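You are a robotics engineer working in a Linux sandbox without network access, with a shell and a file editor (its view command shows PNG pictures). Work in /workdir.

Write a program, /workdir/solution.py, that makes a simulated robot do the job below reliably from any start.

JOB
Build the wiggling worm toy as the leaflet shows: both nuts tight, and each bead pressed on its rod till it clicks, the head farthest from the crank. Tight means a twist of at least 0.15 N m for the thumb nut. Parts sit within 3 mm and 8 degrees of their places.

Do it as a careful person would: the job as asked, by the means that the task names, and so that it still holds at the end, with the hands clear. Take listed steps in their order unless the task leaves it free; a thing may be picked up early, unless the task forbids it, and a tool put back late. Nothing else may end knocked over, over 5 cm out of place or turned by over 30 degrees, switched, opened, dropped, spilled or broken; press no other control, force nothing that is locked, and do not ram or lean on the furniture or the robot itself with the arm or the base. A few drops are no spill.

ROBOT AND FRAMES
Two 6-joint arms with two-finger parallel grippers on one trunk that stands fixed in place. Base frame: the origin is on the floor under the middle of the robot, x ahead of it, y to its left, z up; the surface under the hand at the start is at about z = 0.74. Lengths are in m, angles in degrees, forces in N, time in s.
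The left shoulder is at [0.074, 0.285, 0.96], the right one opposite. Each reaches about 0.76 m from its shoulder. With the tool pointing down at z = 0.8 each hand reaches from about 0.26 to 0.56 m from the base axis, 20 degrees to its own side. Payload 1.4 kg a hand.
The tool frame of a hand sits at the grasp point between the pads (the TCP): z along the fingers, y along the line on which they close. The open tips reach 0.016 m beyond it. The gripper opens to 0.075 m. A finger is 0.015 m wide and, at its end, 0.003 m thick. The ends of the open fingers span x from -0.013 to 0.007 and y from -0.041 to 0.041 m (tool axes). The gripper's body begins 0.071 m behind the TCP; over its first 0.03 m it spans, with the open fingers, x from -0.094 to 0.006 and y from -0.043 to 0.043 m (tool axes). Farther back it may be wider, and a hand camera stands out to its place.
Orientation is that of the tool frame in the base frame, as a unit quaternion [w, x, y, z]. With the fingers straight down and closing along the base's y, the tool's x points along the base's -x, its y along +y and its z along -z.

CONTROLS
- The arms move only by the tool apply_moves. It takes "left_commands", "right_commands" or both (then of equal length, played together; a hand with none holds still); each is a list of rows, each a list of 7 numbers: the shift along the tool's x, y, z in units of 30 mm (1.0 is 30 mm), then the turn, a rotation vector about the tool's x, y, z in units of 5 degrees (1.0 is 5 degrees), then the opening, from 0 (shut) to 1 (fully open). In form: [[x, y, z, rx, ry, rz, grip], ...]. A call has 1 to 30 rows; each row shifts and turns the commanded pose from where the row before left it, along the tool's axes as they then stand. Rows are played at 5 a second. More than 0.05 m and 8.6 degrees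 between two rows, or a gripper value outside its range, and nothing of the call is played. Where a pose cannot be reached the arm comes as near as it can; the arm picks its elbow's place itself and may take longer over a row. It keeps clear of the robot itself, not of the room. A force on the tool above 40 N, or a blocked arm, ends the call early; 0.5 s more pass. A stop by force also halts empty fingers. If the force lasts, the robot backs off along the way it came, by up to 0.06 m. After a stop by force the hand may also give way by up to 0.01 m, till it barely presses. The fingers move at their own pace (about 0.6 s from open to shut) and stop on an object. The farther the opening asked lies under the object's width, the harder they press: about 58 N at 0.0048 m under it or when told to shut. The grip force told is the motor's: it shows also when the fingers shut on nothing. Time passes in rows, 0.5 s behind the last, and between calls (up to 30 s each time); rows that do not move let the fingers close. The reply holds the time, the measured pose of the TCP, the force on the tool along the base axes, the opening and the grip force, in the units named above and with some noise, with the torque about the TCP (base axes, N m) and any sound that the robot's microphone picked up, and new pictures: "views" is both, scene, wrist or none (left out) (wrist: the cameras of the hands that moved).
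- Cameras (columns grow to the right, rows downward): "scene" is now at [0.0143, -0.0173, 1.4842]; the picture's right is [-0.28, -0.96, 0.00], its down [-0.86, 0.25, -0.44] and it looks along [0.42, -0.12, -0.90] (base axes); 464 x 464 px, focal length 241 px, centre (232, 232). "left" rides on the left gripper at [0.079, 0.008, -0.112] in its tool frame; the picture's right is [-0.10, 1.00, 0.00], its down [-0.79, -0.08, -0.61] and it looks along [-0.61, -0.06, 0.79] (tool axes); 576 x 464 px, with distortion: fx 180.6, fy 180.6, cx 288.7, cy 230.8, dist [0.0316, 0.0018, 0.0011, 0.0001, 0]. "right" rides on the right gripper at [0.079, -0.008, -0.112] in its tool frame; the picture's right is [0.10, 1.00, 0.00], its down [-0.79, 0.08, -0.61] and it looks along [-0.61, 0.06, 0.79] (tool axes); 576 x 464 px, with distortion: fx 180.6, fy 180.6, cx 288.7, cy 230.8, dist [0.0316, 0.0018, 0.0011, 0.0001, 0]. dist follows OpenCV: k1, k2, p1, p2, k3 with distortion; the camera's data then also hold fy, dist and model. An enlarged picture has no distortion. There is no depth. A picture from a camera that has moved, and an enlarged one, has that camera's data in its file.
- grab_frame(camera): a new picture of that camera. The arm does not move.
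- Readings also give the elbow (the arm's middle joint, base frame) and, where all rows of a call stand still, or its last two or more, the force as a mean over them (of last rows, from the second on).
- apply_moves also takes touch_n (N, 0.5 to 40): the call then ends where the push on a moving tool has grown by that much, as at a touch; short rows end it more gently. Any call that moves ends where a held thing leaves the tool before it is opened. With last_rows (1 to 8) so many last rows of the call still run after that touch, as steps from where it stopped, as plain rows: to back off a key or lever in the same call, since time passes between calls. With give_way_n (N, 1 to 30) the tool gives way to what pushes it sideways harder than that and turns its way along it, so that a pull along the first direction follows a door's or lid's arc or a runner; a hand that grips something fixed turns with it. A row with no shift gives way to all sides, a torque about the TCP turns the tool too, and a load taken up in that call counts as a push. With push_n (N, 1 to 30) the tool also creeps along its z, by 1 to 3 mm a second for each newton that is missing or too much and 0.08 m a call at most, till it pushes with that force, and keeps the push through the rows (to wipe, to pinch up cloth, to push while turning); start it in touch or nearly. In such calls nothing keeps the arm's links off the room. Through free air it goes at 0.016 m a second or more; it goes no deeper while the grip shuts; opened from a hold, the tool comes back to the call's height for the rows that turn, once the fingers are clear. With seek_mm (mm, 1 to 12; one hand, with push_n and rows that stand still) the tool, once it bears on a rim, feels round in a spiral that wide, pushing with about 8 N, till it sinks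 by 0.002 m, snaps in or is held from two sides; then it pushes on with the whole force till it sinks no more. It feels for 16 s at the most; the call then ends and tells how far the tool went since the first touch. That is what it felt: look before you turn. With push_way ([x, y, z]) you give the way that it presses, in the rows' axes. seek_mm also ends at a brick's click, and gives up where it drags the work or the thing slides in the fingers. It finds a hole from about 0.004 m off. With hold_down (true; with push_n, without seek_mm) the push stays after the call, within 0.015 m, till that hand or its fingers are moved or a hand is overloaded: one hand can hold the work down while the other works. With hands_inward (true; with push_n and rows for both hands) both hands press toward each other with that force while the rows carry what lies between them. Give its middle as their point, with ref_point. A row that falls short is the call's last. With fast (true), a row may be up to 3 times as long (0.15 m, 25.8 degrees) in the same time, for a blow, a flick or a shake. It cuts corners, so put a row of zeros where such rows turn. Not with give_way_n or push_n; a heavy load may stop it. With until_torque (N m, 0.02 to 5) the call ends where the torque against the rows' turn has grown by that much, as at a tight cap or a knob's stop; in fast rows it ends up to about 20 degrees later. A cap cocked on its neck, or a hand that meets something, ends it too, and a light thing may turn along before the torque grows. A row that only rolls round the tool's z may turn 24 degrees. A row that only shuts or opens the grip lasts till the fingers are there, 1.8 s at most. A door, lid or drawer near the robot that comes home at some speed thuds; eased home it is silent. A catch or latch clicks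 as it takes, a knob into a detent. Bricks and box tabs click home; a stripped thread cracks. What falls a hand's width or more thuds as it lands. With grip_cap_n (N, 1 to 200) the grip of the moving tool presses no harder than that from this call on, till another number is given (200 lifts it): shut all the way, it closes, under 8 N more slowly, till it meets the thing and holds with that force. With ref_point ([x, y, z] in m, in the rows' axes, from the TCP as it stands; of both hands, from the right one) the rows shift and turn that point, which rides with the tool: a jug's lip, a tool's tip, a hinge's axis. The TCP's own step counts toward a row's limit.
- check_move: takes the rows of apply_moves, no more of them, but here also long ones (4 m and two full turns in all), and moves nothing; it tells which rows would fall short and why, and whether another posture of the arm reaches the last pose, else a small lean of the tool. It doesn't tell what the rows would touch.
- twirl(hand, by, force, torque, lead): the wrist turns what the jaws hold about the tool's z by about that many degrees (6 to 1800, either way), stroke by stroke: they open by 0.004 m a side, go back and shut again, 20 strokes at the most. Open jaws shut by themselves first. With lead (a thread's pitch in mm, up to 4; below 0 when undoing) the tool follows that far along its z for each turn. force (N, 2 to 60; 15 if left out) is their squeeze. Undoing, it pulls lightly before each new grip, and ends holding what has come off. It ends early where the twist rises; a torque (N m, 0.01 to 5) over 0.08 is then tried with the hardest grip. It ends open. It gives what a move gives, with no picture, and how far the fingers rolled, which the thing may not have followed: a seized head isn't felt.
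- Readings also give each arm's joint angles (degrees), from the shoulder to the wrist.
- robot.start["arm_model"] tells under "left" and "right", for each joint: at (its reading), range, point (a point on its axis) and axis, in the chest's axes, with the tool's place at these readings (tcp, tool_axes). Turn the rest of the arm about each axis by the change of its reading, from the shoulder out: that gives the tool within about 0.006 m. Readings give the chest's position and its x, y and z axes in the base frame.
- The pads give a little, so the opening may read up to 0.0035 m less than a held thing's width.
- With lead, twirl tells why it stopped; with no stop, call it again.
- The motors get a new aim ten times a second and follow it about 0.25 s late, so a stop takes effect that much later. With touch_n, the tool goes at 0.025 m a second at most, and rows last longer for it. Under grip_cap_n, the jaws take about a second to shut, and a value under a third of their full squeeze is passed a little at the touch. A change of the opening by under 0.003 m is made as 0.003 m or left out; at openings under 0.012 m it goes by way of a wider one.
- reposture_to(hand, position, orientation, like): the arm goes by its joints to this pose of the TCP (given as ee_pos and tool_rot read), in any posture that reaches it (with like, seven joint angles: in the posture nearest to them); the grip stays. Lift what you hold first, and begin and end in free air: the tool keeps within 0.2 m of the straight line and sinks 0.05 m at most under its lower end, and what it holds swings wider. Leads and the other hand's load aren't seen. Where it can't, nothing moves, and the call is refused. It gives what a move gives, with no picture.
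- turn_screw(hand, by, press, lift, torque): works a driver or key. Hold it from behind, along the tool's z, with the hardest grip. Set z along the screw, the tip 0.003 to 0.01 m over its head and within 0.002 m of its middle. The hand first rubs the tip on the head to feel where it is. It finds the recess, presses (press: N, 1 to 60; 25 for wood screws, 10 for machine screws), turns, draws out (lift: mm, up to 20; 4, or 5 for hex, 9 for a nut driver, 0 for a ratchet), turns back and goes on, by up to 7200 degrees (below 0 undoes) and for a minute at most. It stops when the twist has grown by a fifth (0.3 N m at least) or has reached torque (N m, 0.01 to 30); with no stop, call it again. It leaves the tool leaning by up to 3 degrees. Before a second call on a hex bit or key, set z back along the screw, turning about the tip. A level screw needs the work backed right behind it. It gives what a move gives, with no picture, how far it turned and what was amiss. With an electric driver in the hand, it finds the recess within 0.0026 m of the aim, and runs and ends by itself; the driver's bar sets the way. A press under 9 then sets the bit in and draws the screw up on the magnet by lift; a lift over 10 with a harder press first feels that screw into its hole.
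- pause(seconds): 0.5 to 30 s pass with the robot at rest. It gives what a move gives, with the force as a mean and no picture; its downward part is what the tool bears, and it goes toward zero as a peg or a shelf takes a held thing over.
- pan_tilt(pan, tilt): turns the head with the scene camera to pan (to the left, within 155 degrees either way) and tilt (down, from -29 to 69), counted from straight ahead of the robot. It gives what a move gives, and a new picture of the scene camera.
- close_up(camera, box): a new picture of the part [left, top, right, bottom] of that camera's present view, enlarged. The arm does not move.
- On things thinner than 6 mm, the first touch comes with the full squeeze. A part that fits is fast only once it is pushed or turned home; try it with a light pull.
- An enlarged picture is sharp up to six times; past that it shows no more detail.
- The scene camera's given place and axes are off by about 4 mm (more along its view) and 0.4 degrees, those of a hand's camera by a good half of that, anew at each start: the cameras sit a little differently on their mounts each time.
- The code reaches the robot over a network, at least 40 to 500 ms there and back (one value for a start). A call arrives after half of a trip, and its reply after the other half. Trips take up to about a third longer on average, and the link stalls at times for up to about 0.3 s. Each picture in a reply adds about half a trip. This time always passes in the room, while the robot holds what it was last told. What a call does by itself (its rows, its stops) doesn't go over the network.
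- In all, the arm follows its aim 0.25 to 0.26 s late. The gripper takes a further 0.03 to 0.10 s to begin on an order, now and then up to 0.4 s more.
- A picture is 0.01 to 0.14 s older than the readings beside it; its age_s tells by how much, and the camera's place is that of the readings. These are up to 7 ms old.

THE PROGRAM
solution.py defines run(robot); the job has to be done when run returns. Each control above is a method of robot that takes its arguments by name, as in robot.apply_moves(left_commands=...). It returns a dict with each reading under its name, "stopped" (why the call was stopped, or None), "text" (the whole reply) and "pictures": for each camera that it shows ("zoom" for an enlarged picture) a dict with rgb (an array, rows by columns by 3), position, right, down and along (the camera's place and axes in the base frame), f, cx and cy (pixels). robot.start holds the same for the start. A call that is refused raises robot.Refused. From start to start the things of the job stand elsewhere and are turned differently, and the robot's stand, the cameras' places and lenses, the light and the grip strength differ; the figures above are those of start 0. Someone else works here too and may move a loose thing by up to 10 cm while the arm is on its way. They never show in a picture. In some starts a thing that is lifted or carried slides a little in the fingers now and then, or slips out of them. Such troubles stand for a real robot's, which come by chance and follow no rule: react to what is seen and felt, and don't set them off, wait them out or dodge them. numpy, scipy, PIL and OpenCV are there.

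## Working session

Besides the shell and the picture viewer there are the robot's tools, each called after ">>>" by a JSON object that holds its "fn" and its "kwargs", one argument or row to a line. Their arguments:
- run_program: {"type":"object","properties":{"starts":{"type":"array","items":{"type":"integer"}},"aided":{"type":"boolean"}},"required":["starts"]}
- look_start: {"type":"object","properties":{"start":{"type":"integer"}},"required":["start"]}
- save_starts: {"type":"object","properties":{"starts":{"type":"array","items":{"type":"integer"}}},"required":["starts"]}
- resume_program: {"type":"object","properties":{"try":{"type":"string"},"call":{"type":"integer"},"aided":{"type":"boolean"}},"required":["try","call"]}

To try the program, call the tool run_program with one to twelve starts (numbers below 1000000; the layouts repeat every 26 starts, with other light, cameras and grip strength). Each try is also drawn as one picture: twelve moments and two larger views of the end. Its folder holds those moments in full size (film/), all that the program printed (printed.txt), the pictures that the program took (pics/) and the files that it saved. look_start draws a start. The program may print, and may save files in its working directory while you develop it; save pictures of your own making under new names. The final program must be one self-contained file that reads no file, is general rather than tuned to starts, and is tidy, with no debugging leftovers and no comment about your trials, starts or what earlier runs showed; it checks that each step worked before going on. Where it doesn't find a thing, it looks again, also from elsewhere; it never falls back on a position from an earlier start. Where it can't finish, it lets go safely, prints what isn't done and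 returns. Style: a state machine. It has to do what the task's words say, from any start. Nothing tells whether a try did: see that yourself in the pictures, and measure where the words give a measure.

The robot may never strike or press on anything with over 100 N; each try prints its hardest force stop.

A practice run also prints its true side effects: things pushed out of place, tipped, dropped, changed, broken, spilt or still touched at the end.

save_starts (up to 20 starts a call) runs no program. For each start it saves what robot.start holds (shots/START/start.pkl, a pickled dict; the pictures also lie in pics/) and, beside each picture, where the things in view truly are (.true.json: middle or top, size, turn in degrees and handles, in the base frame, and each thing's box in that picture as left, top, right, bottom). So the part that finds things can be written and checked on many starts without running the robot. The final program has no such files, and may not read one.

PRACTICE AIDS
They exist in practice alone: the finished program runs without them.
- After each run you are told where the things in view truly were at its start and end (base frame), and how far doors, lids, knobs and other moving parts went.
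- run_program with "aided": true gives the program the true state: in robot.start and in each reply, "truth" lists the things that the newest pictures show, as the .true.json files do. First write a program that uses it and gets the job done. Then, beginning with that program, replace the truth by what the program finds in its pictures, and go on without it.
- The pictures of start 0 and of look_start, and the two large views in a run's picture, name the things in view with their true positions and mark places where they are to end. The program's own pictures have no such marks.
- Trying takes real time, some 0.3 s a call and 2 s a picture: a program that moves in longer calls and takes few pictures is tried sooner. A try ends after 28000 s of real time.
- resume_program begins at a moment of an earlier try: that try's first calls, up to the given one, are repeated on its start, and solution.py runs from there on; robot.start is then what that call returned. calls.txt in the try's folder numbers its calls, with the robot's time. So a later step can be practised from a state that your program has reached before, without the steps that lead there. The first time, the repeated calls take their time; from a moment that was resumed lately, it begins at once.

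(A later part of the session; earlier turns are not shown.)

```bash
cd /workdir && cat src/head.py src/kin.py src/view.py src/fit.py
```

```text
"""Builds the wiggling worm toy in the leaflet's order: grass card, guide bar, two thumb nuts, eight push rods,
grey beads, blue beads and the head.

The parts are found by fitting their outlines to pictures, and the hands are located by the grid of the mat.
The state machine (class Job, at the end) takes each part, fits it, fastens it and checks it before it goes on.
Lengths are in m and angles in degrees unless told otherwise.
"""
import collections
import enum
import itertools

import cv2
import numpy as np
from scipy.spatial.transform import Rotation

# ---------------------------------------------------------------- geometry
EX, EY, EZ = np.eye(3)
DOWN = np.diag([-1.0, 1.0, -1.0])


def vec(*a):
    return np.array(a, float)


def norm(v):
    return float(np.linalg.norm(v))


def unit(v):
    return np.asarray(v, float) / max(norm(v), 1e-12)


def rot(v):
    """Rotation matrix of a rotation vector in radians."""
    return cv2.Rodrigues(np.asarray(v, float).reshape(3, 1))[0]


def turn(axis, degrees):
    return rot(unit(axis) * np.radians(degrees))


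def rotvec(R):
    return Rotation.from_matrix(R).as_rotvec()


def angle(a, b):
    return float(np.degrees(np.arccos(np.clip(unit(a) @ unit(b), -1, 1))))


def swing(a, b):
    """The shortest rotation that takes direction a to direction b."""
    n = np.cross(unit(a), unit(b))
    return turn(n, angle(a, b)) if norm(n) > 1e-9 else np.eye(3)


def wrap(degrees, period=360.0):
    return (degrees + period / 2) % period - period / 2


class Pose:
    """A rigid transform, or an array of them."""

    def __init__(self, R=None, p=(0, 0, 0)):
        self.R = np.eye(3) if R is None else np.array(R, float)
        self.p = np.array(p, float)

    def __matmul__(self, other):
        if isinstance(other, Pose):
            R = self.R @ other.R
            return Pose(1.5 * R - 0.5 * R @ R.swapaxes(-1, -2) @ R, (self.R @ other.p[..., None])[..., 0] + self.p)
        other = np.asarray(other, float)
        return other @ self.R.swapaxes(-1, -2) + (self.p if other.ndim == 1 else self.p[..., None, :])

    def __getitem__(self, index):
        return Pose(self.R[index], self.p[index])

    def inv(self):
        back = self.R.swapaxes(-1, -2)
        return Pose(back, -(back @ self.p[..., None])[..., 0])

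    def shifted(self, d):
        return Pose(self.R, self.p + d)

    def turned(self, R, about=None):
        about = self.p if about is None else about
        return Pose(R @ self.R, about + R @ (self.p - about))

    def towards(self, other, s):
        return Pose(rot(s * rotvec(other.R @ self.R.T)) @ self.R, self.p + s * (other.p - self.p))

    def gap(self, other):
        """Distance (m) and angle (degrees) to another pose."""
        return norm(other.p - self.p), np.degrees(norm(rotvec(other.R @ self.R.T)))


def stacked(poses):
    poses = list(poses)
    return Pose(np.reshape([pose.R for pose in poses], (-1, 3, 3)), np.reshape([pose.p for pose in poses], (-1, 3)))


def heading(pose):
    """By how many degrees a pose is turned about the vertical."""
    return float(np.degrees(np.arctan2(pose.R[1, 0], pose.R[0, 0])))


def tool_axes(yaw, pitch):
    """Fingers down, pitched about the closing line, then turned about the vertical."""
    return turn(EZ, yaw) @ turn(EY, -pitch) @ DOWN


# ---------------------------------------------------------------- kinematics
class Chain:
    """One arm's joints; angles are in degrees, without the robot's idle third reading."""
    UPPER, FORE, DROP, OUT = 0.264, vec(0.245, 0, 0.060), 0.074, 0.020
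    TOOL = vec(0.044, 0, 0.1663)
    LOW = vec(-148, -20, 24, -88, 2, -118)
    HIGH = vec(173, 118, 175, 88, 178, 118)
    ZERO = vec(0, 0, 90, 90, 90, 0)

    def __init__(self, side):
        self.sign = -1.0 if side == "left" else 1.0
        self.base = vec(0.06, -0.3 * self.sign, 0.96)
        self.axes = [self.sign * EZ, EY, EY, EY, -self.sign * EX, -self.sign * EZ]
        self.links = [self.OUT * EX, self.UPPER * EZ, self.FORE, -self.DROP * EZ, 0 * EZ, DOWN @ self.TOOL]

    def joints(self, q):
        """Points and axes of the joints, and the tool's pose."""
        R, p, points, axes = np.eye(3), self.base, [], []
        for axis, link, a in zip(self.axes, self.links, np.radians(q - self.ZERO)):
            points.append(p)
            axes.append(R @ axis)
            R = R @ rot(axis * a)
            p = p + R @ link
        return np.array(points), np.array(axes), Pose(R @ DOWN, p)

    def pose(self, q):
        return self.joints(q)[2]

    def jacobian(self, q):
        points, axes, tool = self.joints(q)
        return np.vstack([np.cross(axes, tool.p - points).T, axes.T])

    def solve(self, T):
        """Joint angles for a pose, and by how much (m) the arm is short of full stretch."""
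        x, y, z = (T.p - T.R @ self.TOOL - self.base).T
        a1 = np.arctan2(y, x)
        hand = (T.R @ DOWN).T
        ahead, left = (np.cos(a) * hand[:, 0] + np.sin(a) * hand[:, 1] for a in (a1, a1 + np.pi / 2))
        pitch = np.arctan2(ahead[2], hand[2, 2])
        a5, a6 = -np.arcsin(np.clip(left[2], -1, 1)), np.arctan2(left[0], left[1])
        r, z = np.hypot(x, y) - self.OUT + self.DROP * np.sin(pitch), z + self.DROP * np.cos(pitch)
        d, fore = np.hypot(r, z), norm(self.FORE)
        bend = np.arccos(np.clip((d * d - self.UPPER ** 2 - fore ** 2) / (2 * self.UPPER * fore), -1, 1))
        a2 = np.arctan2(r, z) - np.arctan2(fore * np.sin(bend), self.UPPER + fore * np.cos(bend))
        a3 = bend - np.arctan2(self.FORE[0], self.FORE[2])
        s = self.sign
        return np.degrees([s * a1, a2, a3, pitch - a2 - a3, -s * a5, -s * a6]).T + self.ZERO, self.UPPER + fore - d

    def forearm(self, q):
        """Balls (x, y, z, radius) that fill the lower half of the forearm."""
        a1, a2, a3 = np.radians(q - self.ZERO).T[:3]
        slant, balls = a2 + a3 + np.arctan2(self.FORE[0], self.FORE[2]), []
        for length in norm(self.FORE) * vec(1, 0.8, 0.6):
            r = self.OUT + self.UPPER * np.sin(a2) + length * np.sin(slant)
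            z = self.UPPER * np.cos(a2) + length * np.cos(slant)
            balls.append(np.stack([r * np.cos(a1), self.sign * r * np.sin(a1), z, 0 * z + 0.042], -1))
        return np.stack(balls, -2) + np.r_[self.base, 0]


# ---------------------------------------------------------------- pictures
MAT_Z, TABLE_Z, GRID = 0.749, 0.740, 0.05


class View:
    """An enlarged (pinhole) picture and its camera's pose: x right, y down, z along the view."""

    def __init__(self, picture):
        self.rgb = np.asarray(picture["rgb"])
        self.h, self.w = self.rgb.shape[:2]
        self.f = float(picture["f"])
        self.c = vec(picture["cx"], picture["cy"]) - 0.5
        u, _, vt = np.linalg.svd(np.array([picture[k] for k in ("right", "down", "along")]).T)
        self.told = Pose(u @ vt, picture["position"])
        self.pose = self.told
        self.img = cv2.GaussianBlur(self.rgb.astype(np.float32), (0, 0), 0.7)
        self.hue, self.sat, self.val = cv2.split(cv2.cvtColor(self.img / 255, cv2.COLOR_RGB2HSV))
        self.blocked = np.zeros((self.h, self.w), np.float32)

    def project(self, X):
        c = (np.asarray(X, float) - self.pose.p) @ self.pose.R
        return self.f * c[..., :2] / np.maximum(c[..., 2:], 1e-4) + self.c

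    def rays(self, uv):
        xy = (np.asarray(uv, float) - self.c) / self.f
        d = np.concatenate([xy, np.ones_like(xy[..., :1])], -1) @ self.pose.R.T
        return d / np.linalg.norm(d, axis=-1, keepdims=True)

    def on_level(self, uv, z):
        d = self.rays(uv)
        return self.pose.p + d * (z - self.pose.p[2]) / np.minimum(d[..., 2:], -1e-3)

    def scale(self, X):
        """Pixels per metre at a point."""
        return self.f / np.maximum((np.asarray(X) - self.pose.p) @ self.pose.R[:, 2], 1e-3)

    def inside(self, uv, margin=2.0):
        uv = np.asarray(uv)
        return np.all((uv >= margin) & (uv <= vec(self.w, self.h) - 1 - margin), -1)

    def sample(self, uv, image=None):
        image = self.img if image is None else image
        uv = np.clip(uv, 0, vec(self.w, self.h) - 1.001)
        i = uv.astype(int)
        x, y, fx, fy = i[..., 0], i[..., 1], (uv - i)[..., 0], (uv - i)[..., 1]
        if image.ndim == 3:
            fx, fy = fx[..., None], fy[..., None]
        return ((image[y, x] * (1 - fx) + image[y, x + 1] * fx) * (1 - fy)
                + (image[y + 1, x] * (1 - fx) + image[y + 1, x + 1] * fx) * fy)

    def plan(self, centre, half, step, image=None):
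        """The picture laid out on a level plane: rows run along -x, columns along -y."""
        a, b = (np.arange(h, -h, -step) for h in half)
        X = np.stack(np.broadcast_arrays(a[:, None], b[None, :], 0.0), -1) + centre
        uv = self.project(X)
        return self.sample(uv, image), self.inside(uv), X

    def block(self, points):
        """Marks what a convex piece of the robot with these corners hides."""
        hull = cv2.convexHull(np.clip(self.project(points), -2e4, 2e4).round().astype(np.int32))
        cv2.fillConvexPoly(self.blocked, hull, 1.0)
        cv2.polylines(self.blocked, [hull], True, 1.0, 7)

    def mat_mask(self):
        return (self.hue > 118) & (self.hue < 185) & (self.sat > 0.16) & (self.sat < 0.62) & (self.val > 0.1)


class Camera:
    def __init__(self, robot, name):
        picture = robot.start["pictures"][name]
        self.robot, self.name, self.first = robot, name, View(picture)

    def view(self, way, focal):
        """An enlarged picture with about this focal length, round a direction in the camera's axes."""
        size = vec(self.first.w, self.first.h)
        half = size / 2 * np.clip(self.first.f / focal, 1 / 6, 0.98)
        middle = self.first.c + self.first.f * way[:2] / max(way[2], 0.2 * norm(way))
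        middle = np.clip(middle, half + 1, size - half - 1)
        box = [round(float(x), 2) for x in (*(middle - half), *(middle + half))]
        return View(self.robot.close_up(camera=self.name, box=box)["pictures"]["zoom"])


def shrink(mask, n):
    return cv2.erode(mask.astype(np.uint8), cv2.getStructuringElement(cv2.MORPH_ELLIPSE, (2 * n + 1,) * 2)) > 0


def grow(mask, n):
    return ~shrink(~mask, n)


def grid_points(view):
    """Points on the mat's printed lines: places, normals (pixels) and how much ink they hold."""
    ok = shrink(grow(shrink(view.mat_mask(), 1), 3), 7)
    grey = np.log(view.img[..., 0] + view.img[..., 1] + view.img[..., 2] + 10)
    g = cv2.GaussianBlur(grey, (0, 0), 1.1)
    gx, gy = (cv2.Sobel(g, -1, *k, scale=0.125) for k in ((1, 0), (0, 1)))
    xx, yy, xy = (cv2.Sobel(g, -1, *k, scale=0.25) for k in ((2, 0), (0, 2), (1, 1)))
    curve = np.hypot((xx - yy) / 2, xy) - (xx + yy) / 2
    a, b = (cv2.GaussianBlur(t, (0, 0), 2.5) for t in (2 * gx * gy, gx * gx - gy * gy))
    power = cv2.GaussianBlur(gx * gx + gy * gy, (0, 0), 2.5)
    theta = np.arctan2(a, b) / 2
    nx, ny = np.cos(theta), np.sin(theta)
    t = (gx * nx + gy * ny) / np.maximum(curve, 1e-6)
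    ok &= (np.abs(t) < 0.6) & (curve > 0.012) & (np.hypot(a, b) > 0.6 * power)
    ok[:4], ok[-4:], ok[:, :4], ok[:, -4:] = False, False, False, False
    v, u = np.nonzero(ok)
    n = np.stack([nx[v, u], ny[v, u]], 1).astype(float)
    uv = np.stack([u, v], 1) + t[v, u, None] * n
    ink = view.sample(uv, g) - np.maximum(view.sample(uv + 3.5 * n, g), view.sample(uv - 3.5 * n, g))
    keep = np.nonzero(ink > max(0.045, 0.45 * np.percentile(ink, 90)))[0] if len(ink) else []
    keep = keep[::1 + len(keep) // 2500]
    return uv[keep], n[keep], ink[keep]


def tukey(r, limit):
    return np.clip(1 - (r / limit) ** 2, 0, None) ** 2


def fit_grid(views, mat, guess, spread=0.02, twist=8.0):
    """Pose of a camera from the mat's grid in its views, near a guess that is good to spread (m) and
    twist (degrees). Gives the pose and its information matrix (shift, turn), or None."""
    rays, planes, focal = [], [], []
    for view in views:
        uv, n, _ = grid_points(view)
        d = np.c_[(uv - view.c) / view.f, np.ones(len(uv))]
        rays.append(d)
        planes.append(np.c_[n, -np.sum(n * d[:, :2], 1)])
        focal.append(np.full(len(uv), view.f))
    rays, planes, focal = np.vstack(rays), np.vstack(planes), np.concatenate(focal)
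    start = mat.inv() @ guess
    R, p = start.R, start.p.copy()
    low = (rays @ R[2]) / np.linalg.norm(rays, axis=1) < -0.35
    rays, planes, focal = rays[low], planes[low], focal[low]
    if len(rays) < 80:
        return None
    planes = planes / np.linalg.norm(planes, axis=1, keepdims=True)
    index = np.arange(len(rays))
    for limit in (0.25, 0.18, 0.12, 0.08, 0.06, 0.05):
        n = planes @ R.T
        along = np.argmin(np.abs(n[:, :2]), 1)
        r, J = n[index, along], np.cross(n, np.eye(3)[along])
        if twist < 1.5:
            break
        w = tukey(r, limit) / 0.1 ** 2
        hold = np.radians(twist) ** -2
        R = rot(-np.linalg.solve(J.T @ (J * w[:, None]) + hold * np.eye(3),
                                 J.T @ (w * r) + hold * rotvec(R @ start.R.T))) @ R
    keep = np.abs(r) < 0.08
    rays, across, focal = rays[keep], 1 - along[keep], focal[keep]
    if min(np.sum(across == 0), np.sum(across == 1)) < 25:
        return None
    index = np.arange(len(rays))
    d = rays @ R.T
    slope = -d[index, across] / d[:, 2]
    bins, found = 50, []
    offsets = wrap(-(np.arange(bins) + 0.5) * GRID / bins, GRID)
    kernel = np.fft.rfft(np.exp(-0.5 * (wrap(np.arange(bins), bins) / 1.2) ** 2))
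    for dz in np.arange(-spread * 1.5, spread * 1.5 + 1e-9, min(p[2] / 150, spread / 2)):
        shift, score = vec(0, 0, dz), 0.0
        for k in (0, 1):
            phase = (p[k] + (p[2] + dz) * slope[across == k]) % GRID
            votes = np.fft.irfft(np.fft.rfft(np.histogram(phase, bins, (0, GRID))[0]) * kernel, bins)
            votes *= np.exp(-0.1 * (offsets / spread) ** 2)
            shift[k], score = offsets[np.argmax(votes)], score + votes.max()
        found.append((score * np.exp(-0.03 * (dz / spread) ** 2), shift))
    p = p + max(found, key=lambda f: f[0])[1]
    hold = np.diag([spread ** -2] * 3 + [np.radians(twist) ** -2] * 3)
    line = np.eye(3)[1 - across]
    for limit in (10, 7, 5, 3.5, 2.5, 1.5, 1.2, 1.0):
        d = rays @ R.T
        to = np.tile(-p, (len(d), 1))
        to[index, across] += GRID * np.round((p[across] - p[2] * d[index, across] / d[:, 2]) / GRID)
        n = np.cross(to, line)
        gain = focal / np.linalg.norm((n @ R)[:, :2], axis=1)
        r = gain * np.sum(n * d, 1)
        J = gain[:, None] * np.c_[-np.cross(line, d), np.cross(d, n)]
        w = tukey(r, limit)
        info = J.T @ (J * w[:, None])
        step = -np.linalg.solve(info + hold, J.T @ (w * r) + hold @ np.r_[p - start.p, rotvec(R @ start.R.T)])
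        p, R = p + step[:3], rot(step[3:]) @ R
    good = np.abs(r) < 0.8
    fit_grid.last = (len(r), good.mean(), np.std(r[good]), np.sum(good & (across == 0)), np.sum(good & (across == 1)))  # DEV
    if good.mean() < 0.5 or min(np.sum(good & (across == 0)), np.sum(good & (across == 1))) < 25:
        return None
    return mat @ Pose(R, p), info


# ---------------------------------------------------------------- fitting shapes to pictures
# An outline is an array of rows: a point on a visible edge, then the edge's direction there.
def edge(a, b, step=0.003):
    n = int(np.clip(round(norm(np.subtract(b, a)) / step), 3, 40)) if step < 1 else int(step)
    s = (np.arange(n) + 0.8) / (n + 0.6)
    return np.c_[np.outer(1 - s, a) + np.outer(s, b), np.tile(unit(np.subtract(b, a)), (n, 1))]


def ring(centre, axis, radius, n=24):
    u = unit(np.cross(axis, EX if abs(unit(axis)[0]) < 0.9 else EY))
    v = np.cross(unit(axis), u)
    a = np.arange(n)[:, None] * 2 * np.pi / n
    return np.c_[centre + radius * (np.cos(a) * u + np.sin(a) * v), np.cos(a) * v - np.sin(a) * u]


def ball_outline(centre, radius, eye, n=72):
    k = (radius / norm(centre - eye)) ** 2
    return ring(centre + k * (eye - centre), eye - centre, radius * np.sqrt(1 - k), n)


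def flanks(a, b, radius, eye, n=20):
    """The two sides of a cylinder from a to b."""
    side = radius * unit(np.cross(b - a, a - eye))
    return np.vstack([edge(a + side, b + side, n), edge(b - side, a - side, n)])


def box_edges(lo, hi, counts=(8, 8, 4)):
    rows = []
    for k in range(3):
        for i in (lo, hi):
            for j in (lo, hi):
                a = np.roll([lo[k], i[(k + 1) % 3], j[(k + 2) % 3]], k)
                rows.append(edge(a, a + (hi[k] - lo[k]) * np.eye(3)[k], counts[k]))
    return np.vstack(rows)


def behind(points, eye, boxes, pad=-0.0003):
    """Which points the boxes (low corner, high corner) hide from the eye."""
    d = eye - points
    d = np.where(np.abs(d) < 1e-9, 1e-9, d)
    hidden = np.zeros(len(points), bool)
    for lo, hi in boxes:
        a, b = (np.subtract(lo, pad) - points) / d, (np.add(hi, pad) - points) / d
        hidden |= np.maximum(np.minimum(a, b).max(1), 0) < np.minimum(np.maximum(a, b).min(1), 1)
    return hidden


def behind_ball(points, eye, middle, radius):
    d = eye - points
    share = np.clip(np.sum((middle - points) * d, 1) / np.sum(d * d, 1), 0, 1)
    return np.linalg.norm(points + share[:, None] * d - middle, axis=1) < radius


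def placed(pose, outline):
    return np.c_[pose @ outline[:, :3], outline[:, 3:] @ pose.R.T]


def find_edges(view, outline, reach, colour=None):
    """For each row of an outline the nearest clear edge within reach (m): place, normal and whether
    there is one. With a colour's mask, only edges count that have that colour on at least one side."""
    X = outline[:, :3]
    uv = view.project(X)
    t = view.project(X + 1e-4 * outline[:, 3:]) - uv
    n = np.c_[t[:, 1], -t[:, 0]] / np.maximum(np.linalg.norm(t, axis=1, keepdims=True), 1e-9)
    span = np.clip(reach * view.scale(X), 2.0, 70.0)
    s = np.arange(-np.ceil(span.max()) - 4, np.ceil(span.max()) + 4.1, 0.5)
    at = uv[:, None] + s[:, None] * n[:, None]
    tone = np.sqrt(view.sample(at) + 4)
    slope = tone[:, 2:] - tone[:, :-2]
    rise = np.linalg.norm(slope[:, 7:-7], axis=2)
    sharp = np.minimum(rise, np.linalg.norm(slope[:, 7:-7] - (slope[:, :-14] + slope[:, 14:]) / 2, axis=2))
    mid = s[8:-8]
    peak = (rise >= np.roll(rise, 1, 1)) & (rise >= np.roll(rise, -1, 1)) & view.inside(at[:, 8:-8], 3)
    peak &= np.abs(mid) < span[:, None] - 0.4
    if colour is not None:
        own = view.sample(at, colour) > 0.5
        peak &= own[:, 13:-3] | own[:, 3:-13]
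    score = np.minimum(sharp, 0.8 + 0.2 * sharp) * peak * (1 - 0.5 * (mid / span[:, None]) ** 2)
    i, k = np.arange(len(X)), np.clip(np.argmax(score, 1), 1, len(mid) - 2)
    a, b, c = rise[i, k - 1], rise[i, k], rise[i, k + 1]
    offset = mid[k] + 0.25 * np.clip((a - c) / np.minimum(a - 2 * b + c, -1e-6), -1, 1)
    return uv + offset[:, None] * n, n, (score[i, k] > 0) & (sharp[i, k] > 0.2)


class Fit:
    """Fits the numbers x of a shape to edges in views. shape(x, view) gives its outline and which rows
    face the camera, sight(x, view, points) which of them nothing hides. x stays within about sigma of
    its first value. The search narrows over reaches (m)."""

    def __init__(self, views, shape, x, sigma, reaches, colour=None, sight=None):
        first, sigma = np.array(x, float), np.asarray(sigma, float)
        self.x = first.copy()
        masks = [colour(v).astype(np.float32) if colour else None for v in views]
        for reach in reaches:
            J, r, limit, self.marks, expected = [], [], [], [], 0
            for view, mask in zip(views, masks):
                outline, seen = shape(self.x, view)
                seen = seen & view.inside(view.project(outline[:, :3]), 4)
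                if sight:
                    seen &= sight(self.x, view, outline[:, :3])
                if not seen.any():
                    continue
                expected += seen.sum()
                found, n, ok = find_edges(view, outline[seen], reach, mask)
                rows, found, n = np.nonzero(seen)[0][ok], found[ok], n[ok]
                uv = view.project(outline[rows, :3])
                moved = [view.project(shape(self.x + d, view)[0][rows, :3]) for d in 1e-6 * np.eye(len(first))]
                J.append(np.stack([np.sum((m - uv) * n, 1) for m in moved], 1) / 1e-6)
                r.append(np.sum((uv - found) * n, 1))
                limit.append(np.clip(reach * view.scale(outline[rows, :3]), 1.6, 70.0))
                self.marks.append((view, rows, found))
            self.share, self.count, self.error = 0.0, 0, sigma
            if not sum(map(len, r)):
                return
            J, r, limit, step = np.vstack(J), np.concatenate(r), np.concatenate(limit), np.zeros(len(first))
            for k in (1.5, 1.0, 0.8, 0.6, 0.5, 0.5):
                w = tukey(r + J @ step, k * limit) / (0.5 * limit) ** 2
                info = J.T @ (J * w[:, None]) + np.diag(sigma ** -2)
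                step = -np.linalg.solve(info, J.T @ (w * r) + (self.x - first) / sigma ** 2)
            self.x = self.x + step
            self.good = np.abs(r + J @ step) < 0.5 * limit
            self.count = int(self.good.sum())
            self.share = self.count / expected
            self.error = np.sqrt(np.diag(np.linalg.inv(info)))
```

```bash
cd /workdir && cat src/kit.py src/find.py
```

```text
# ---------------------------------------------------------------- the kit
# The toy's axes: origin on the mat under the camshaft's middle, x from the card's slots to the back,
# y away from the crank, z up.
def mm(*a):
    return np.array(a, float) / 1000


def mirrored(lo, hi):
    return [(lo, hi), (vec(lo[0], -hi[1], lo[2]), vec(hi[0], -lo[1], hi[2]))]


BASE = (mm(-45, -162, 0), mm(40, 162, 14))
POSTS = mirrored(mm(-24, 134, 14), mm(24, 158, 73.8))
SLOTS = mirrored(mm(-39, 110, 14), mm(-25, 133, 35.7))
ROD_Y = list(mm(*range(105, -106, -30)))
SHAFT_Z, CAM_R, CAM_HALF, CAM_THROW = 0.044, 0.016, 0.007, 0.006
CAMSHAFT = [(mm(-20, -112, 32), mm(20, 112, 54)), (mm(-12, -112, 24), mm(12, 112, 64))]
CRANK = (mm(-24, -192, 20), mm(24, -158, 72))
RACK = (mm(-107, 203, 0), mm(77, 283, 22))
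RACK_HOLES = [mm(x, y, 0) for x in (-90, -40, 10, 60) for y in (219, 267)]
HOLDER = (mm(91, -70, 0), mm(109, 70, 14))
MAT = (mm(-195.4, -332.4, -30), mm(290, 307.6, 0))
TABLE = (mm(-225, -620, -60), mm(450, 600, -9))
LEAFLET = (Pose(turn(EY, 30), mm(129, -12.4, 0)), mm(0, -211, -30), mm(50, 211, 310))
TRUNK = [(mm(-150, -440, 813), mm(167, 440, 852))] + mirrored(mm(0, 245, 850), mm(115, 355, 1000))  # base frame
STUDS = mirrored(mm(-3, 143, 74), mm(3, 149, 107))
STUD_Y, STUD_TOP = (0.146, -0.146), 0.107
BAR_HALF = mm(16, 160, 9)
BAR_TOP = 0.092
CARD_START, CARD_HOME = mm(100, 0, 3), mm(-32, 0, 14)
CARD_HEIGHT, TOOTH = 0.043, 0.0252
NUT_R, NUT_HALF, LEAD = 0.013, 0.0065, 0.001
ROD_R, ROD_HALF = 0.004, 0.0425
BEAD_R, BEAD_FLAT, BEAD_SEAT = 0.014, 0.0125, 0.004
BEADS = ("grey", "blue", "head")
THICKNESS = {"card": 0.003, "bar": 0.018, "nut": 0.025, "rod": 2 * ROD_R, **{kind: 2 * BEAD_R for kind in BEADS}}
FRAME_BOXES = [BASE] + POSTS + SLOTS
TOY_BOXES = FRAME_BOXES + CAMSHAFT + [CRANK]


def cam_middles(phase):
    a = np.radians(phase + 60 * np.arange(8))
    return np.c_[CAM_THROW * np.sin(a), ROD_Y, SHAFT_Z + CAM_THROW * np.cos(a)]


def hue_test(low, high, sat, val=0.1):
    return lambda v: ((v.hue - low) % 360 < high - low) & (v.sat > sat) & (v.val > val)


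COLOURS = {
    "cam": hue_test(12, 32, 0.68, 0.35),
    "nut": hue_test(-20, 11, 0.38),
    "bar": hue_test(5, 36, 0.3, 0.08),
    "rod": hue_test(18, 52, 0.2, 0.2),
    "card": hue_test(90, 138, 0.38),
    "blue": hue_test(190, 235, 0.42),
    "head": hue_test(36, 64, 0.6, 0.2),
    "grey": lambda v: (v.sat < 0.34) & (v.val > 0.12) & ~v.mat_mask(),
}


class Prism:
    """Outline of an anticlockwise polygon drawn out along z, with round holes (x, y, radius)."""

    def __init__(self, corners, half, step, holes=(), frame=Pose()):
        self.frame, self.half = frame, half
        self.corners = np.c_[np.array(corners), np.zeros(len(corners))]
        self.normals = np.cross(np.roll(self.corners, -1, 0) - self.corners, EZ)
        rows, tags = [], []
        for i, (a, b) in enumerate(zip(self.corners, np.roll(self.corners, -1, 0))):
            for face in (-1, 0, 1):
                up = half * EZ
                rows.append(edge(a + face * up, b + face * up, step) if face else edge(a - up, a + up, step))
                tags += [(i, face)] * len(rows[-1])
        for x, y, r in holes:
            for face in (-1, 1):
                rows.append(ring(vec(x, y, face * half), EZ, r, 16))
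                tags += [(-1, face)] * 16
        self.rows = placed(frame, np.vstack(rows))
        self.side, self.face = np.array(tags).T

    def __call__(self, eye):
        eye = self.frame.inv() @ eye
        shown = np.sum((eye - self.corners) * self.normals, 1) > 0
        rim = (self.face * eye[2] > self.half) | (shown[self.side] & (self.side >= 0))
        return self.rows, np.where(self.face == 0, shown[self.side] != shown[self.side - 1], rim)


def rod_outline(eye):
    ends = [ring(s * (ROD_HALF - 0.00065) * EZ, EZ, ROD_R - 0.0001, 16) for s in (-1, 1)]
    rows = np.vstack([flanks(-0.041 * EZ, 0.041 * EZ, ROD_R, eye, 30)] + ends)
    outer = (rows[:, :2] @ eye[:2]) * (eye[2] - rows[:, 2]) * rows[:, 2] < 0
    return rows, outer | (np.arange(len(rows)) < 60)


def bead_outline(eye):
    rows = ball_outline(np.zeros(3), BEAD_R, eye)
    return rows, np.ones(len(rows), bool)


def frame_outline(eye):
    rows = [box_edges(*box, (10, 50 if box is BASE else 6, 5)) for box in FRAME_BOXES]
    rows += [flanks(vec(0, y, 0.076), vec(0, y, STUD_TOP), 0.003, eye, 8) for y in STUD_Y]
    return np.vstack(rows), np.ones(sum(map(len, rows)), bool)


OUTLINES = {
    "card": Prism([(-0.126, 0.004), (-0.122, 0), (0.122, 0), (0.126, 0.004)]
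                  + [(0.126 - k * TOOTH / 2, 0.028 if k % 2 else CARD_HEIGHT) for k in range(21)],
                  0.0015, 0.005, frame=Pose(np.c_[EY, EZ, EX])),
    "bar": Prism([BAR_HALF[:2] * s for s in ((1, 1), (-1, 1), (-1, -1), (1, -1))], BAR_HALF[2], 0.004,
                 [(0, y, 0.00405) for y in ROD_Y] + [(0, y, 0.0032) for y in STUD_Y]),
    "nut": Prism(ring(np.zeros(3), EZ, NUT_R, 12)[:, :2], NUT_HALF, 0.003, [(0, 0, 0.0032)]),
    "rod": rod_outline, "grey": bead_outline, "blue": bead_outline, "head": bead_outline, "frame": frame_outline,
}

# By what share along its axes a part may look larger or smaller than it is.
SWELL = {"nut": vec(0.007, 0.007, 0.014), "rod": vec(0.03, 0.03, 0), **{kind: vec(0.012, 0.012, 0.012) for kind in BEADS}}
SCREENS = {"bar": (-BAR_HALF, BAR_HALF), "card": (mm(-1.5, -126, 0), mm(1.5, 126, 40))}
# Each part as a rounded box: middle, half sizes, radius.
BULK = {
    "card": (mm(0, 0, 21.5), mm(0, 124.5, 20), 0.0015), "bar": (mm(0, 0, 0), BAR_HALF - 0.003, 0.003),
    "nut": (mm(0, 0, 0), mm(6, 6, 0), 0.0065), "rod": (mm(0, 0, 0), mm(0, 0, 38.5), ROD_R),
    **{kind: (mm(0, 0, 0), mm(0, 0, 0), BEAD_R) for kind in BEADS},
}


class Part:
    """A part, where it was last seen, and the place on the toy that it has been fitted to."""

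    def __init__(self, kind, pose, place=None):
        self.kind, self.pose, self.place = kind, pose, place

    def balls(self):
        """Balls (x, y, z, radius) that stand for the part, in its own axes."""
        middle, half, radius = BULK[self.kind]
        steps = [np.linspace(-h, h, 2 + int(h / 0.006)) if h else [0.0] for h in half]
        points = np.stack(np.meshgrid(*steps), -1).reshape(-1, 3) + middle
        return np.c_[points, np.full(len(points), radius)]


def moved_balls(pose, balls):
    middles = pose @ balls[:, :3]
    return np.concatenate([middles, np.broadcast_to(balls[:, 3:], middles[..., :1].shape)], -1)


class Room:
    """What a hand must keep clear of: boxes (pose, low corner, high corner) and parts."""

    def __init__(self, boxes=(), parts=()):
        boxes = [(Pose(), *box) for box in TRUNK] + list(boxes)
        self.solids = [(pose.R, pose @ ((lo + hi) / 2), (hi - lo) / 2, 0.0) for pose, lo, hi in boxes]
        self.solids += [(part.pose.R, part.pose @ BULK[part.kind][0], *BULK[part.kind][1:]) for part in parts]

    def clearance(self, balls, enough=0.02):
        """For each set of balls its least gap to the room."""
        def gaps(points, R, middle, half, radius):
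            d = np.abs((points - middle) @ R) - half
            return np.linalg.norm(np.maximum(d, 0), axis=-1) + np.minimum(d.max(-1), 0) - radius

        points, radii = balls[..., :3], balls[..., 3]
        least = np.full(len(balls), enough)
        low, high = points.min(0, initial=9), points.max(0, initial=-9)
        middles, spreads = (low + high) / 2, np.linalg.norm(high - low, axis=1) / 2 + radii.max(0, initial=0)
        for solid in self.solids:
            near = gaps(middles, *solid) < spreads + enough
            if near.any():
                least = np.minimum(least, (gaps(points[:, near], *solid) - radii[:, near]).min(1))
        return least


# ---------------------------------------------------------------- finding things
ROUGH = mm(6, 4, 3, 2, 1.2, 0.7, 0.5)
FINE = mm(2.5, 1.5, 0.8, 0.4)
WIDE = np.r_[ROUGH[:3], FINE]


def blobs(mask, least):
    """Middles (pixels) of a mask's patches of at least so many pixels."""
    _, _, stats, middles = cv2.connectedComponentsWithStats(mask.astype(np.uint8))
    return middles[1:][stats[1:, cv2.CC_STAT_AREA] >= least]


def mat_region(view):
    """Mask of all that lies within the mat's outline."""
    mask = grow(shrink(view.mat_mask(), 1), 5).astype(np.uint8)
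    contours = cv2.findContours(mask, cv2.RETR_EXTERNAL, cv2.CHAIN_APPROX_SIMPLE)[0]
    region = np.zeros_like(mask)
    if contours:
        cv2.fillConvexPoly(region, cv2.convexHull(max(contours, key=cv2.contourArea)), 1)
    return region > 0


def rough_toy(view):
    """The toy's pose from its row of orange cams and its red crank, or None."""
    region = mat_region(view)
    cams = view.on_level(blobs(shrink(COLOURS["cam"](view) & region, 1), 20), MAT_Z + 0.046)
    if len(cams) < 8:
        return None
    near = [np.sort(np.linalg.norm(cams - c, axis=1))[1] < 0.04 for c in cams]
    cams = cams[near, :2]
    if len(cams) < 7:
        return None
    middle = vec(*cams.mean(0), MAT_Z)
    along = np.r_[np.linalg.svd(cams - cams.mean(0))[2][0], 0]
    red = view.on_level(blobs(COLOURS["nut"](view) & region, 15), MAT_Z + 0.062)
    if not len(red):
        return None
    along *= min((1, -1), key=lambda s: np.linalg.norm((red - middle + 0.18 * s * along)[:, :2], axis=1).min())
    return Pose(np.c_[np.cross(along, EZ), along, EZ], middle)


def find_mat(views, near):
    """A crossing of the mat's grid close to a point, with the grid's direction."""
    points, ways = [], []
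    for view in views:
        uv, n, _ = grid_points(view)
        points.append(view.on_level(uv, MAT_Z))
        ways.append(view.on_level(uv + n[:, ::-1] * (1, -1), MAT_Z) - points[-1])
    points, ways = np.vstack(points) - near, np.vstack(ways)
    yaw = np.degrees(np.angle(np.exp(4j * np.arctan2(ways[:, 1], ways[:, 0])).sum())) / 4

    def waves(a):
        return np.exp(2j * np.pi * (points @ turn(EZ, a))[:, :2] / GRID).sum(0)

    yaw = max(yaw + np.arange(-3, 3, 0.05), key=lambda a: np.abs(waves(a)).sum())
    return Pose(turn(EZ, yaw), near) @ Pose(None, np.r_[np.angle(waves(yaw)) * GRID / (2 * np.pi), 0])


class Bench:
    """What is known of the work: the toy, the site where it first stood on the mat, and the parts."""

    def __init__(self, site):
        self.site, self.toy, self.phase, self.parts = site, site, 0.0, []

    def room(self, *without):
        boxes = [(self.toy, *box) for box in TOY_BOXES + STUDS]
        boxes += [(self.site, *box) for box in (RACK, HOLDER, MAT, TABLE)] + [(self.site @ LEAFLET[0], *LEAFLET[1:])]
        return Room(boxes, [part for part in self.parts if part not in without])

    def fitted(self, kind, place):
        return next((part for part in self.parts if (part.kind, part.place) == (kind, place)), None)

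    def loose(self, kind):
        return [part for part in self.parts if part.kind == kind and part.place is None]

    def home(self, kind, place):
        """Where a part belongs, and how far above that it first meets what takes it."""
        if kind in BEADS:
            top = self.fitted("rod", place).pose @ (ROD_HALF * EZ)
            return Pose(self.toy.R, top - BEAD_SEAT * EZ), BEAD_FLAT + BEAD_SEAT
        if kind == "rod":
            x, y, z = cam_middles(self.phase)[place]
            z += np.sqrt(CAM_R ** 2 - max(abs(x) - 0.003, 0) ** 2)
            point, entry = vec(0, y, z + ROD_HALF), BAR_TOP - z
        elif kind == "nut":
            point, entry = vec(0, STUD_Y[place], BAR_TOP + NUT_HALF), STUD_TOP - BAR_TOP
        elif kind == "bar":
            point, entry = (BAR_TOP - BAR_HALF[2]) * EZ, STUD_TOP - POSTS[0][1][2]
        else:
            point, entry = CARD_HOME, SLOTS[0][1][2] - CARD_HOME[2]
        return self.toy @ Pose(None, point), entry

    def floor_under(self, point, inset=0.0):
        """Height of the mat or the table under a point."""
        p = (self.site.inv() @ point)[..., :2]
        return np.where(np.all((p > MAT[0][:2] + inset) & (p < MAT[1][:2] - inset), -1), MAT_Z, TABLE_Z)

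    def in_sight(self, view, points, own=None, boxes=TOY_BOXES):
        """Which points neither the kit nor the robot hide in a view. They may belong to a part of their own."""
        others = [part for part in self.parts
                  if not (own and part.kind == own.kind and (part.kind in SCREENS or part.pose.gap(own.pose)[0] < 0.02))]
        screens = [(own.pose if own and own.kind == "frame" else self.toy, boxes), (self.site, [RACK, HOLDER, MAT]),
                   (self.site @ LEAFLET[0], [LEAFLET[1:]])]
        screens += [(part.pose, [SCREENS[part.kind]]) for part in others if part.kind in SCREENS]
        seen = view.sample(view.project(points), view.blocked) < 0.5
        for pose, solids in screens:
            back = pose.inv()
            seen &= ~behind(back @ points, back @ view.pose.p, solids)
        for part in others:
            if part.kind in BEADS and (own or part.place is not None):
                seen &= ~behind_ball(points, view.pose.p, part.pose.p, BEAD_R)
        return seen

    def fit(self, views, kind, pose, reaches, shift=0.004, tilt=4.0, axes=np.eye(3), pivot=None):
        """Pose of a part near a guess, which is good to shift (m) and tilt (degrees) along each of the axes."""
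        sigma = np.r_[np.broadcast_to(shift, 3), np.radians(np.broadcast_to(tilt, 3)) * (kind not in BEADS), kind in SWELL]
        free = np.eye(7)[:, sigma > 0]

        def at(x):
            return pose.turned(rot(axes @ free[3:6] @ x), pivot).shifted(axes @ free[:3] @ x)

        def shape(x, view):
            now = at(x)
            rows, seen = OUTLINES[kind](now.inv() @ view.pose.p)
            return placed(now, rows * np.r_[1 + SWELL.get(kind, 0 * EZ) * (free[6] @ x), 1, 1, 1]), seen

        def sight(x, view, points):
            return self.in_sight(view, points, Part(kind, at(x)))

        def colour(view):
            return COLOURS[kind](view) | (kind in BEADS and COLOURS["grey"](view) | (view.val < 0.14))

        fit = Fit(views, shape, np.zeros(free.shape[1]), sigma @ free, reaches, colour if kind in COLOURS else None, sight)
        fit.pose = at(fit.x)
        return fit

    def move_toy(self, pose):
        shift, self.toy = pose @ self.toy.inv(), pose
        for part in self.parts:
            if part.place is not None:
                part.pose = shift @ part.pose

    def track_toy(self, views):
        """Follows the toy, which is light and slides: by its bar once that is on, else by its frame."""
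        bar = self.fitted("bar", 0)
        kind, pose = ("bar", bar.pose) if bar else ("frame", self.toy)

        def fit_from(guess, reaches):
            return self.fit(views, kind, guess, reaches, mm(4, 4, 0), (0, 0, 1.5))

        fit = fit_from(pose, FINE)
        if fit.share < 0.55:
            guesses = [pose @ Pose(turn(EZ, yaw), mm(x, y, 0)) for x, y, yaw in
                       ((0, 0, 0), (8, 0, 0), (-8, 0, 0), (0, 8, 0), (0, -8, 0), (0, 0, 3), (0, 0, -3))]
            other = max((fit_from(guess, WIDE) for guess in guesses), key=lambda f: f.share)
            fit = other if other.share > fit.share + 0.05 else fit
        log("   toy", kind, (pose.inv() @ fit.pose).p[:2] * 1e3, np.degrees(rotvec(pose.R.T @ fit.pose.R)[2]), fit.share, fit.count)  # DEV
        dbg("toy", views, fit, toy=self.toy, pose=fit.pose)  # DEV
        if fit.share > 0.4 and fit.count > 40:
            self.move_toy(fit.pose @ pose.inv() @ self.toy)
            return True
        return False

    def track_cams(self, views):
        """Follows the camshaft, which turns under a hard push on a rod, and what rides on it."""
        def shape(x, view):
            eye = self.toy.inv() @ view.pose.p
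            rows = np.vstack([flanks(c - CAM_HALF * EY, c + CAM_HALF * EY, CAM_R, eye, 6) for c in cam_middles(x[0])])
            return placed(self.toy, rows), np.ones(len(rows), bool)

        def sight(_, view, points):
            return self.in_sight(view, points, boxes=FRAME_BOXES)

        fit = max((Fit(views, shape, [self.phase + d], [20], FINE, COLOURS["cam"], sight) for d in range(0, 360, 40)),
                  key=lambda f: f.count * f.share)
        log("   cams", wrap(fit.x[0]), fit.share, fit.count, fit.error)  # DEV
        if fit.share > 0.4 and fit.count > 15:
            before = [self.home("rod", i)[0].p for i in range(8)]
            self.phase = wrap(fit.x[0])
            for part in self.parts:
                if part.place is not None and part.kind in BEADS + ("rod",):
                    part.pose = part.pose.shifted(self.home("rod", part.place)[0].p - before[part.place])
        return fit  # DEV

    def round_spots(self, view, kind, near=None, radius=0.0):
        """Places where something round of the kind's size and colour seems to lie, best first."""
        size, height = (NUT_R, NUT_HALF) if kind == "nut" else (BEAD_R, BEAD_FLAT)
        x, y = np.meshgrid(np.arange(-0.23, 0.32, 0.003), np.arange(-0.56, 0.45, 0.003))
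        X = self.site @ np.c_[x.ravel(), y.ravel(), np.zeros(x.size)]
        if near is not None:
            X = X[np.linalg.norm((X - near)[:, :2], axis=1) < radius]
        X[:, 2] = self.floor_under(X, -0.006) + height
        mask = COLOURS[kind](view).astype(np.float32)
        X = X[view.inside(view.project(X), 5) & (view.scale(X) * size > 7)]
        X = X[view.sample(view.project(X), cv2.blur(mask, (15, 15))) > 0.4]
        X = X[self.in_sight(view, X + 0.004 * EZ)]
        u = np.cross(X - view.pose.p, view.pose.R[:, 1])
        v = np.cross(X - view.pose.p, u)
        u, v = (size * a / np.linalg.norm(a, axis=1, keepdims=True) for a in (u, v))
        a = np.arange(16)[:, None] * np.pi / 8
        uv = view.project(X)
        spokes = (view.project(X + u) - uv)[:, None] * np.cos(a) + (view.project(X + v) - uv)[:, None] * np.sin(a)
        core, inner, outer = (uv[:, None] + k * spokes for k in (0.45, 0.78, 1.22))
        fill = (view.sample(core, mask).mean(1) + view.sample(inner, mask).mean(1)) / 2
        step = np.linalg.norm(np.sqrt(view.sample(inner) + 4) - np.sqrt(view.sample(outer) + 4), axis=2)
        rim = np.minimum(step / 1.6, 1).mean(1)
        spots = []
        for i in np.argsort(-(fill + rim - 0.5 * view.sample(outer, mask).mean(1))):
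            if fill[i] > 0.68 and rim[i] > 0.7 and all(norm(X[i] - s) > 0.018 for s in spots):
                spots.append(X[i])
        return spots[:10]

    def resting_tilts(self, point, reach, tilt):
        """Ways for a flat part to lie at a point: level, or leaning over an edge of the mat."""
        p = self.site.inv() @ point
        ways = [np.eye(3)]
        for out, gap in ((-EX, p[0] - MAT[0][0]), (-EY, p[1] - MAT[0][1]), (EY, MAT[1][1] - p[1])):
            if abs(gap) < reach:
                ways.append(turn(np.cross(EZ, self.site.R @ out), tilt))
        return ways

    def find_round(self, views, kind, near=None, radius=0.0):
        """Fits of the loose nuts, or beads of a kind, that the views show."""
        found = []
        for view in views:
            for spot in self.round_spots(view, kind, near, radius):
                if any(norm(spot - f.pose.p) < 0.02 for f in found):
                    continue
                guesses = [Pose(None, spot)]
                if kind == "nut":
                    edgewise = view.on_level(view.project(spot), MAT_Z + 0.0035)
                    guesses += [Pose(R, edgewise) for R in self.resting_tilts(spot, 0.02, 32)[1:]]
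                shift = mm(5, 5, 2 if kind == "nut" else 0)
                fit = max((self.fit(views, kind, g, ROUGH[1:], shift, (5, 5, 15)) for g in guesses), key=lambda f: f.share)
                if fit.share > 0.6 and fit.count > 35 and all(norm(fit.pose.p - f.pose.p) > 0.02 for f in found):
                    found.append(fit)
        return found

    def find_bar(self, views):
        """Fits of the loose guide bar, found by its row of holes."""
        holes = []
        for view in views:
            size = 2 * int(0.008 * view.scale(self.site.p)) + 1
            around = cv2.morphologyEx(view.val, cv2.MORPH_CLOSE, np.ones((size, size), np.uint8))
            brown = (COLOURS["bar"](view) & (view.val > 0.6 * around)).astype(np.float32)
            for X in view.on_level(blobs(view.val < 0.55 * around, size ** 2 / 14), MAT_Z + 2 * BAR_HALF[2]):
                rim = view.project(ring(X, EZ, 0.009, 16)[:, :3])
                if view.inside(rim).all() and view.sample(rim, brown).mean() > 0.9:
                    if all(norm(X - h) > 0.008 for h in holes):
                        holes.append(X)
        pattern, best = np.array(ROD_Y + list(STUD_Y)), (6.5, None)
        for a, b in itertools.combinations(holes, 2):
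            for y in pattern if norm(b - a) > 0.11 else ():
                gaps = np.linalg.norm((a + np.outer(pattern - y, unit(b - a)))[:, None] - np.array(holes), axis=2)
                score = tukey(gaps.min(1), 0.008).sum()
                best = max(best, (score, (a - y * unit(b - a), unit(b - a))), key=lambda c: c[0])
        if best[1] is None:
            return []
        top, along = best[1]
        along *= np.sign(along @ self.site.R[:, 1])
        level = np.c_[np.cross(along, EZ), along, EZ]
        guesses = []
        for R in self.resting_tilts(top, 0.025, 22):
            for drop in (0, 0.004, 0.009):
                p = views[0].on_level(views[0].project(top), top[2] - drop)
                guesses.append(Pose(R @ level, p - BAR_HALF[2] * R[:, 2]))
        fit = max((self.fit(views, "bar", g, ROUGH[2:]) for g in guesses), key=lambda f: f.share)
        return [fit] if fit.share > 0.5 else []

    def find(self, views, kind, near, radius):
        """Fits of the loose parts of a kind that the views show."""
        if kind == "bar":
            return self.find_bar(views)
        if kind == "card":
            fits = [self.fit(views, kind, self.site @ Pose(None, CARD_START), ROUGH[2:], mm(1, 4, 0.3), (0, 4, 0.5))]
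        elif kind == "rod":
            fits = [self.fit(views, kind, self.site @ Pose(None, hole + ROD_HALF * EZ), FINE, mm(1, 1, 0), (1, 1, 0))
                    for hole in RACK_HOLES]
        else:
            return self.find_round(views, kind, near, radius)
        log("   find", kind, vec(*(f.share for f in fits)))  # DEV
        return [fit for fit in fits if fit.share > 0.35]

    def update(self, views, kinds, near=None, radius=0.0):
        """Adds the loose parts that the views show and that aren't known yet."""
        for kind in kinds:
            for fit in self.find(views, kind, near, radius):
                if all(norm(part.pose.p - fit.pose.p) > 0.015 for part in self.parts):
                    self.parts.append(Part(kind, fit.pose))

    def confirm(self, views, part):
        """Corrects a part's pose by the views. Tells whether they show it where it was thought to be."""
        loose, pivot, guesses = part.place is None, None, [part.pose]
        shift, tilt = mm(4, 4, 1) if loose else mm(2, 2, 2), (3, 3, 2)
        if part.kind == "nut":
            tilt = (3, 3, 15) if loose else (0, 0, 10)
        elif part.kind in BEADS and loose:
            shift = mm(4, 4, 0)
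        elif part.kind == "rod" and part.pose.R[2, 2] > 0.9:
            shift, tilt, pivot = mm(1.5, 1.5, 0.3), (3, 3, 0), part.pose @ mm(0, 0, -30)
            if not loose:
                shift, pivot = mm(0.4, 0.4, 0.3), self.toy @ vec(0, ROD_Y[part.place], BAR_TOP - BAR_HALF[2])
                guesses = [self.home("rod", part.place)[0].turned(turn(axis, 2), pivot) for axis in (EX, EY, -EX, -EY)]
        fit = max((self.fit(views, part.kind, guess, reaches, shift, tilt, pivot=pivot)
                   for guess in guesses for reaches in (FINE, WIDE)), key=lambda f: f.share)
        log("   seen", part.kind, (fit.pose.p - part.pose.p) * 1e3, np.degrees(rotvec(fit.pose.R @ part.pose.R.T)), fit.share, fit.count, "sw", fit.x[-1])  # DEV
        dbg(("loose_" if loose else "fitted_") + part.kind, views, fit, pose=fit.pose, toy=self.toy)  # DEV
        if fit.share > 0.42:
            part.pose = fit.pose
        return fit.share > 0.42
```

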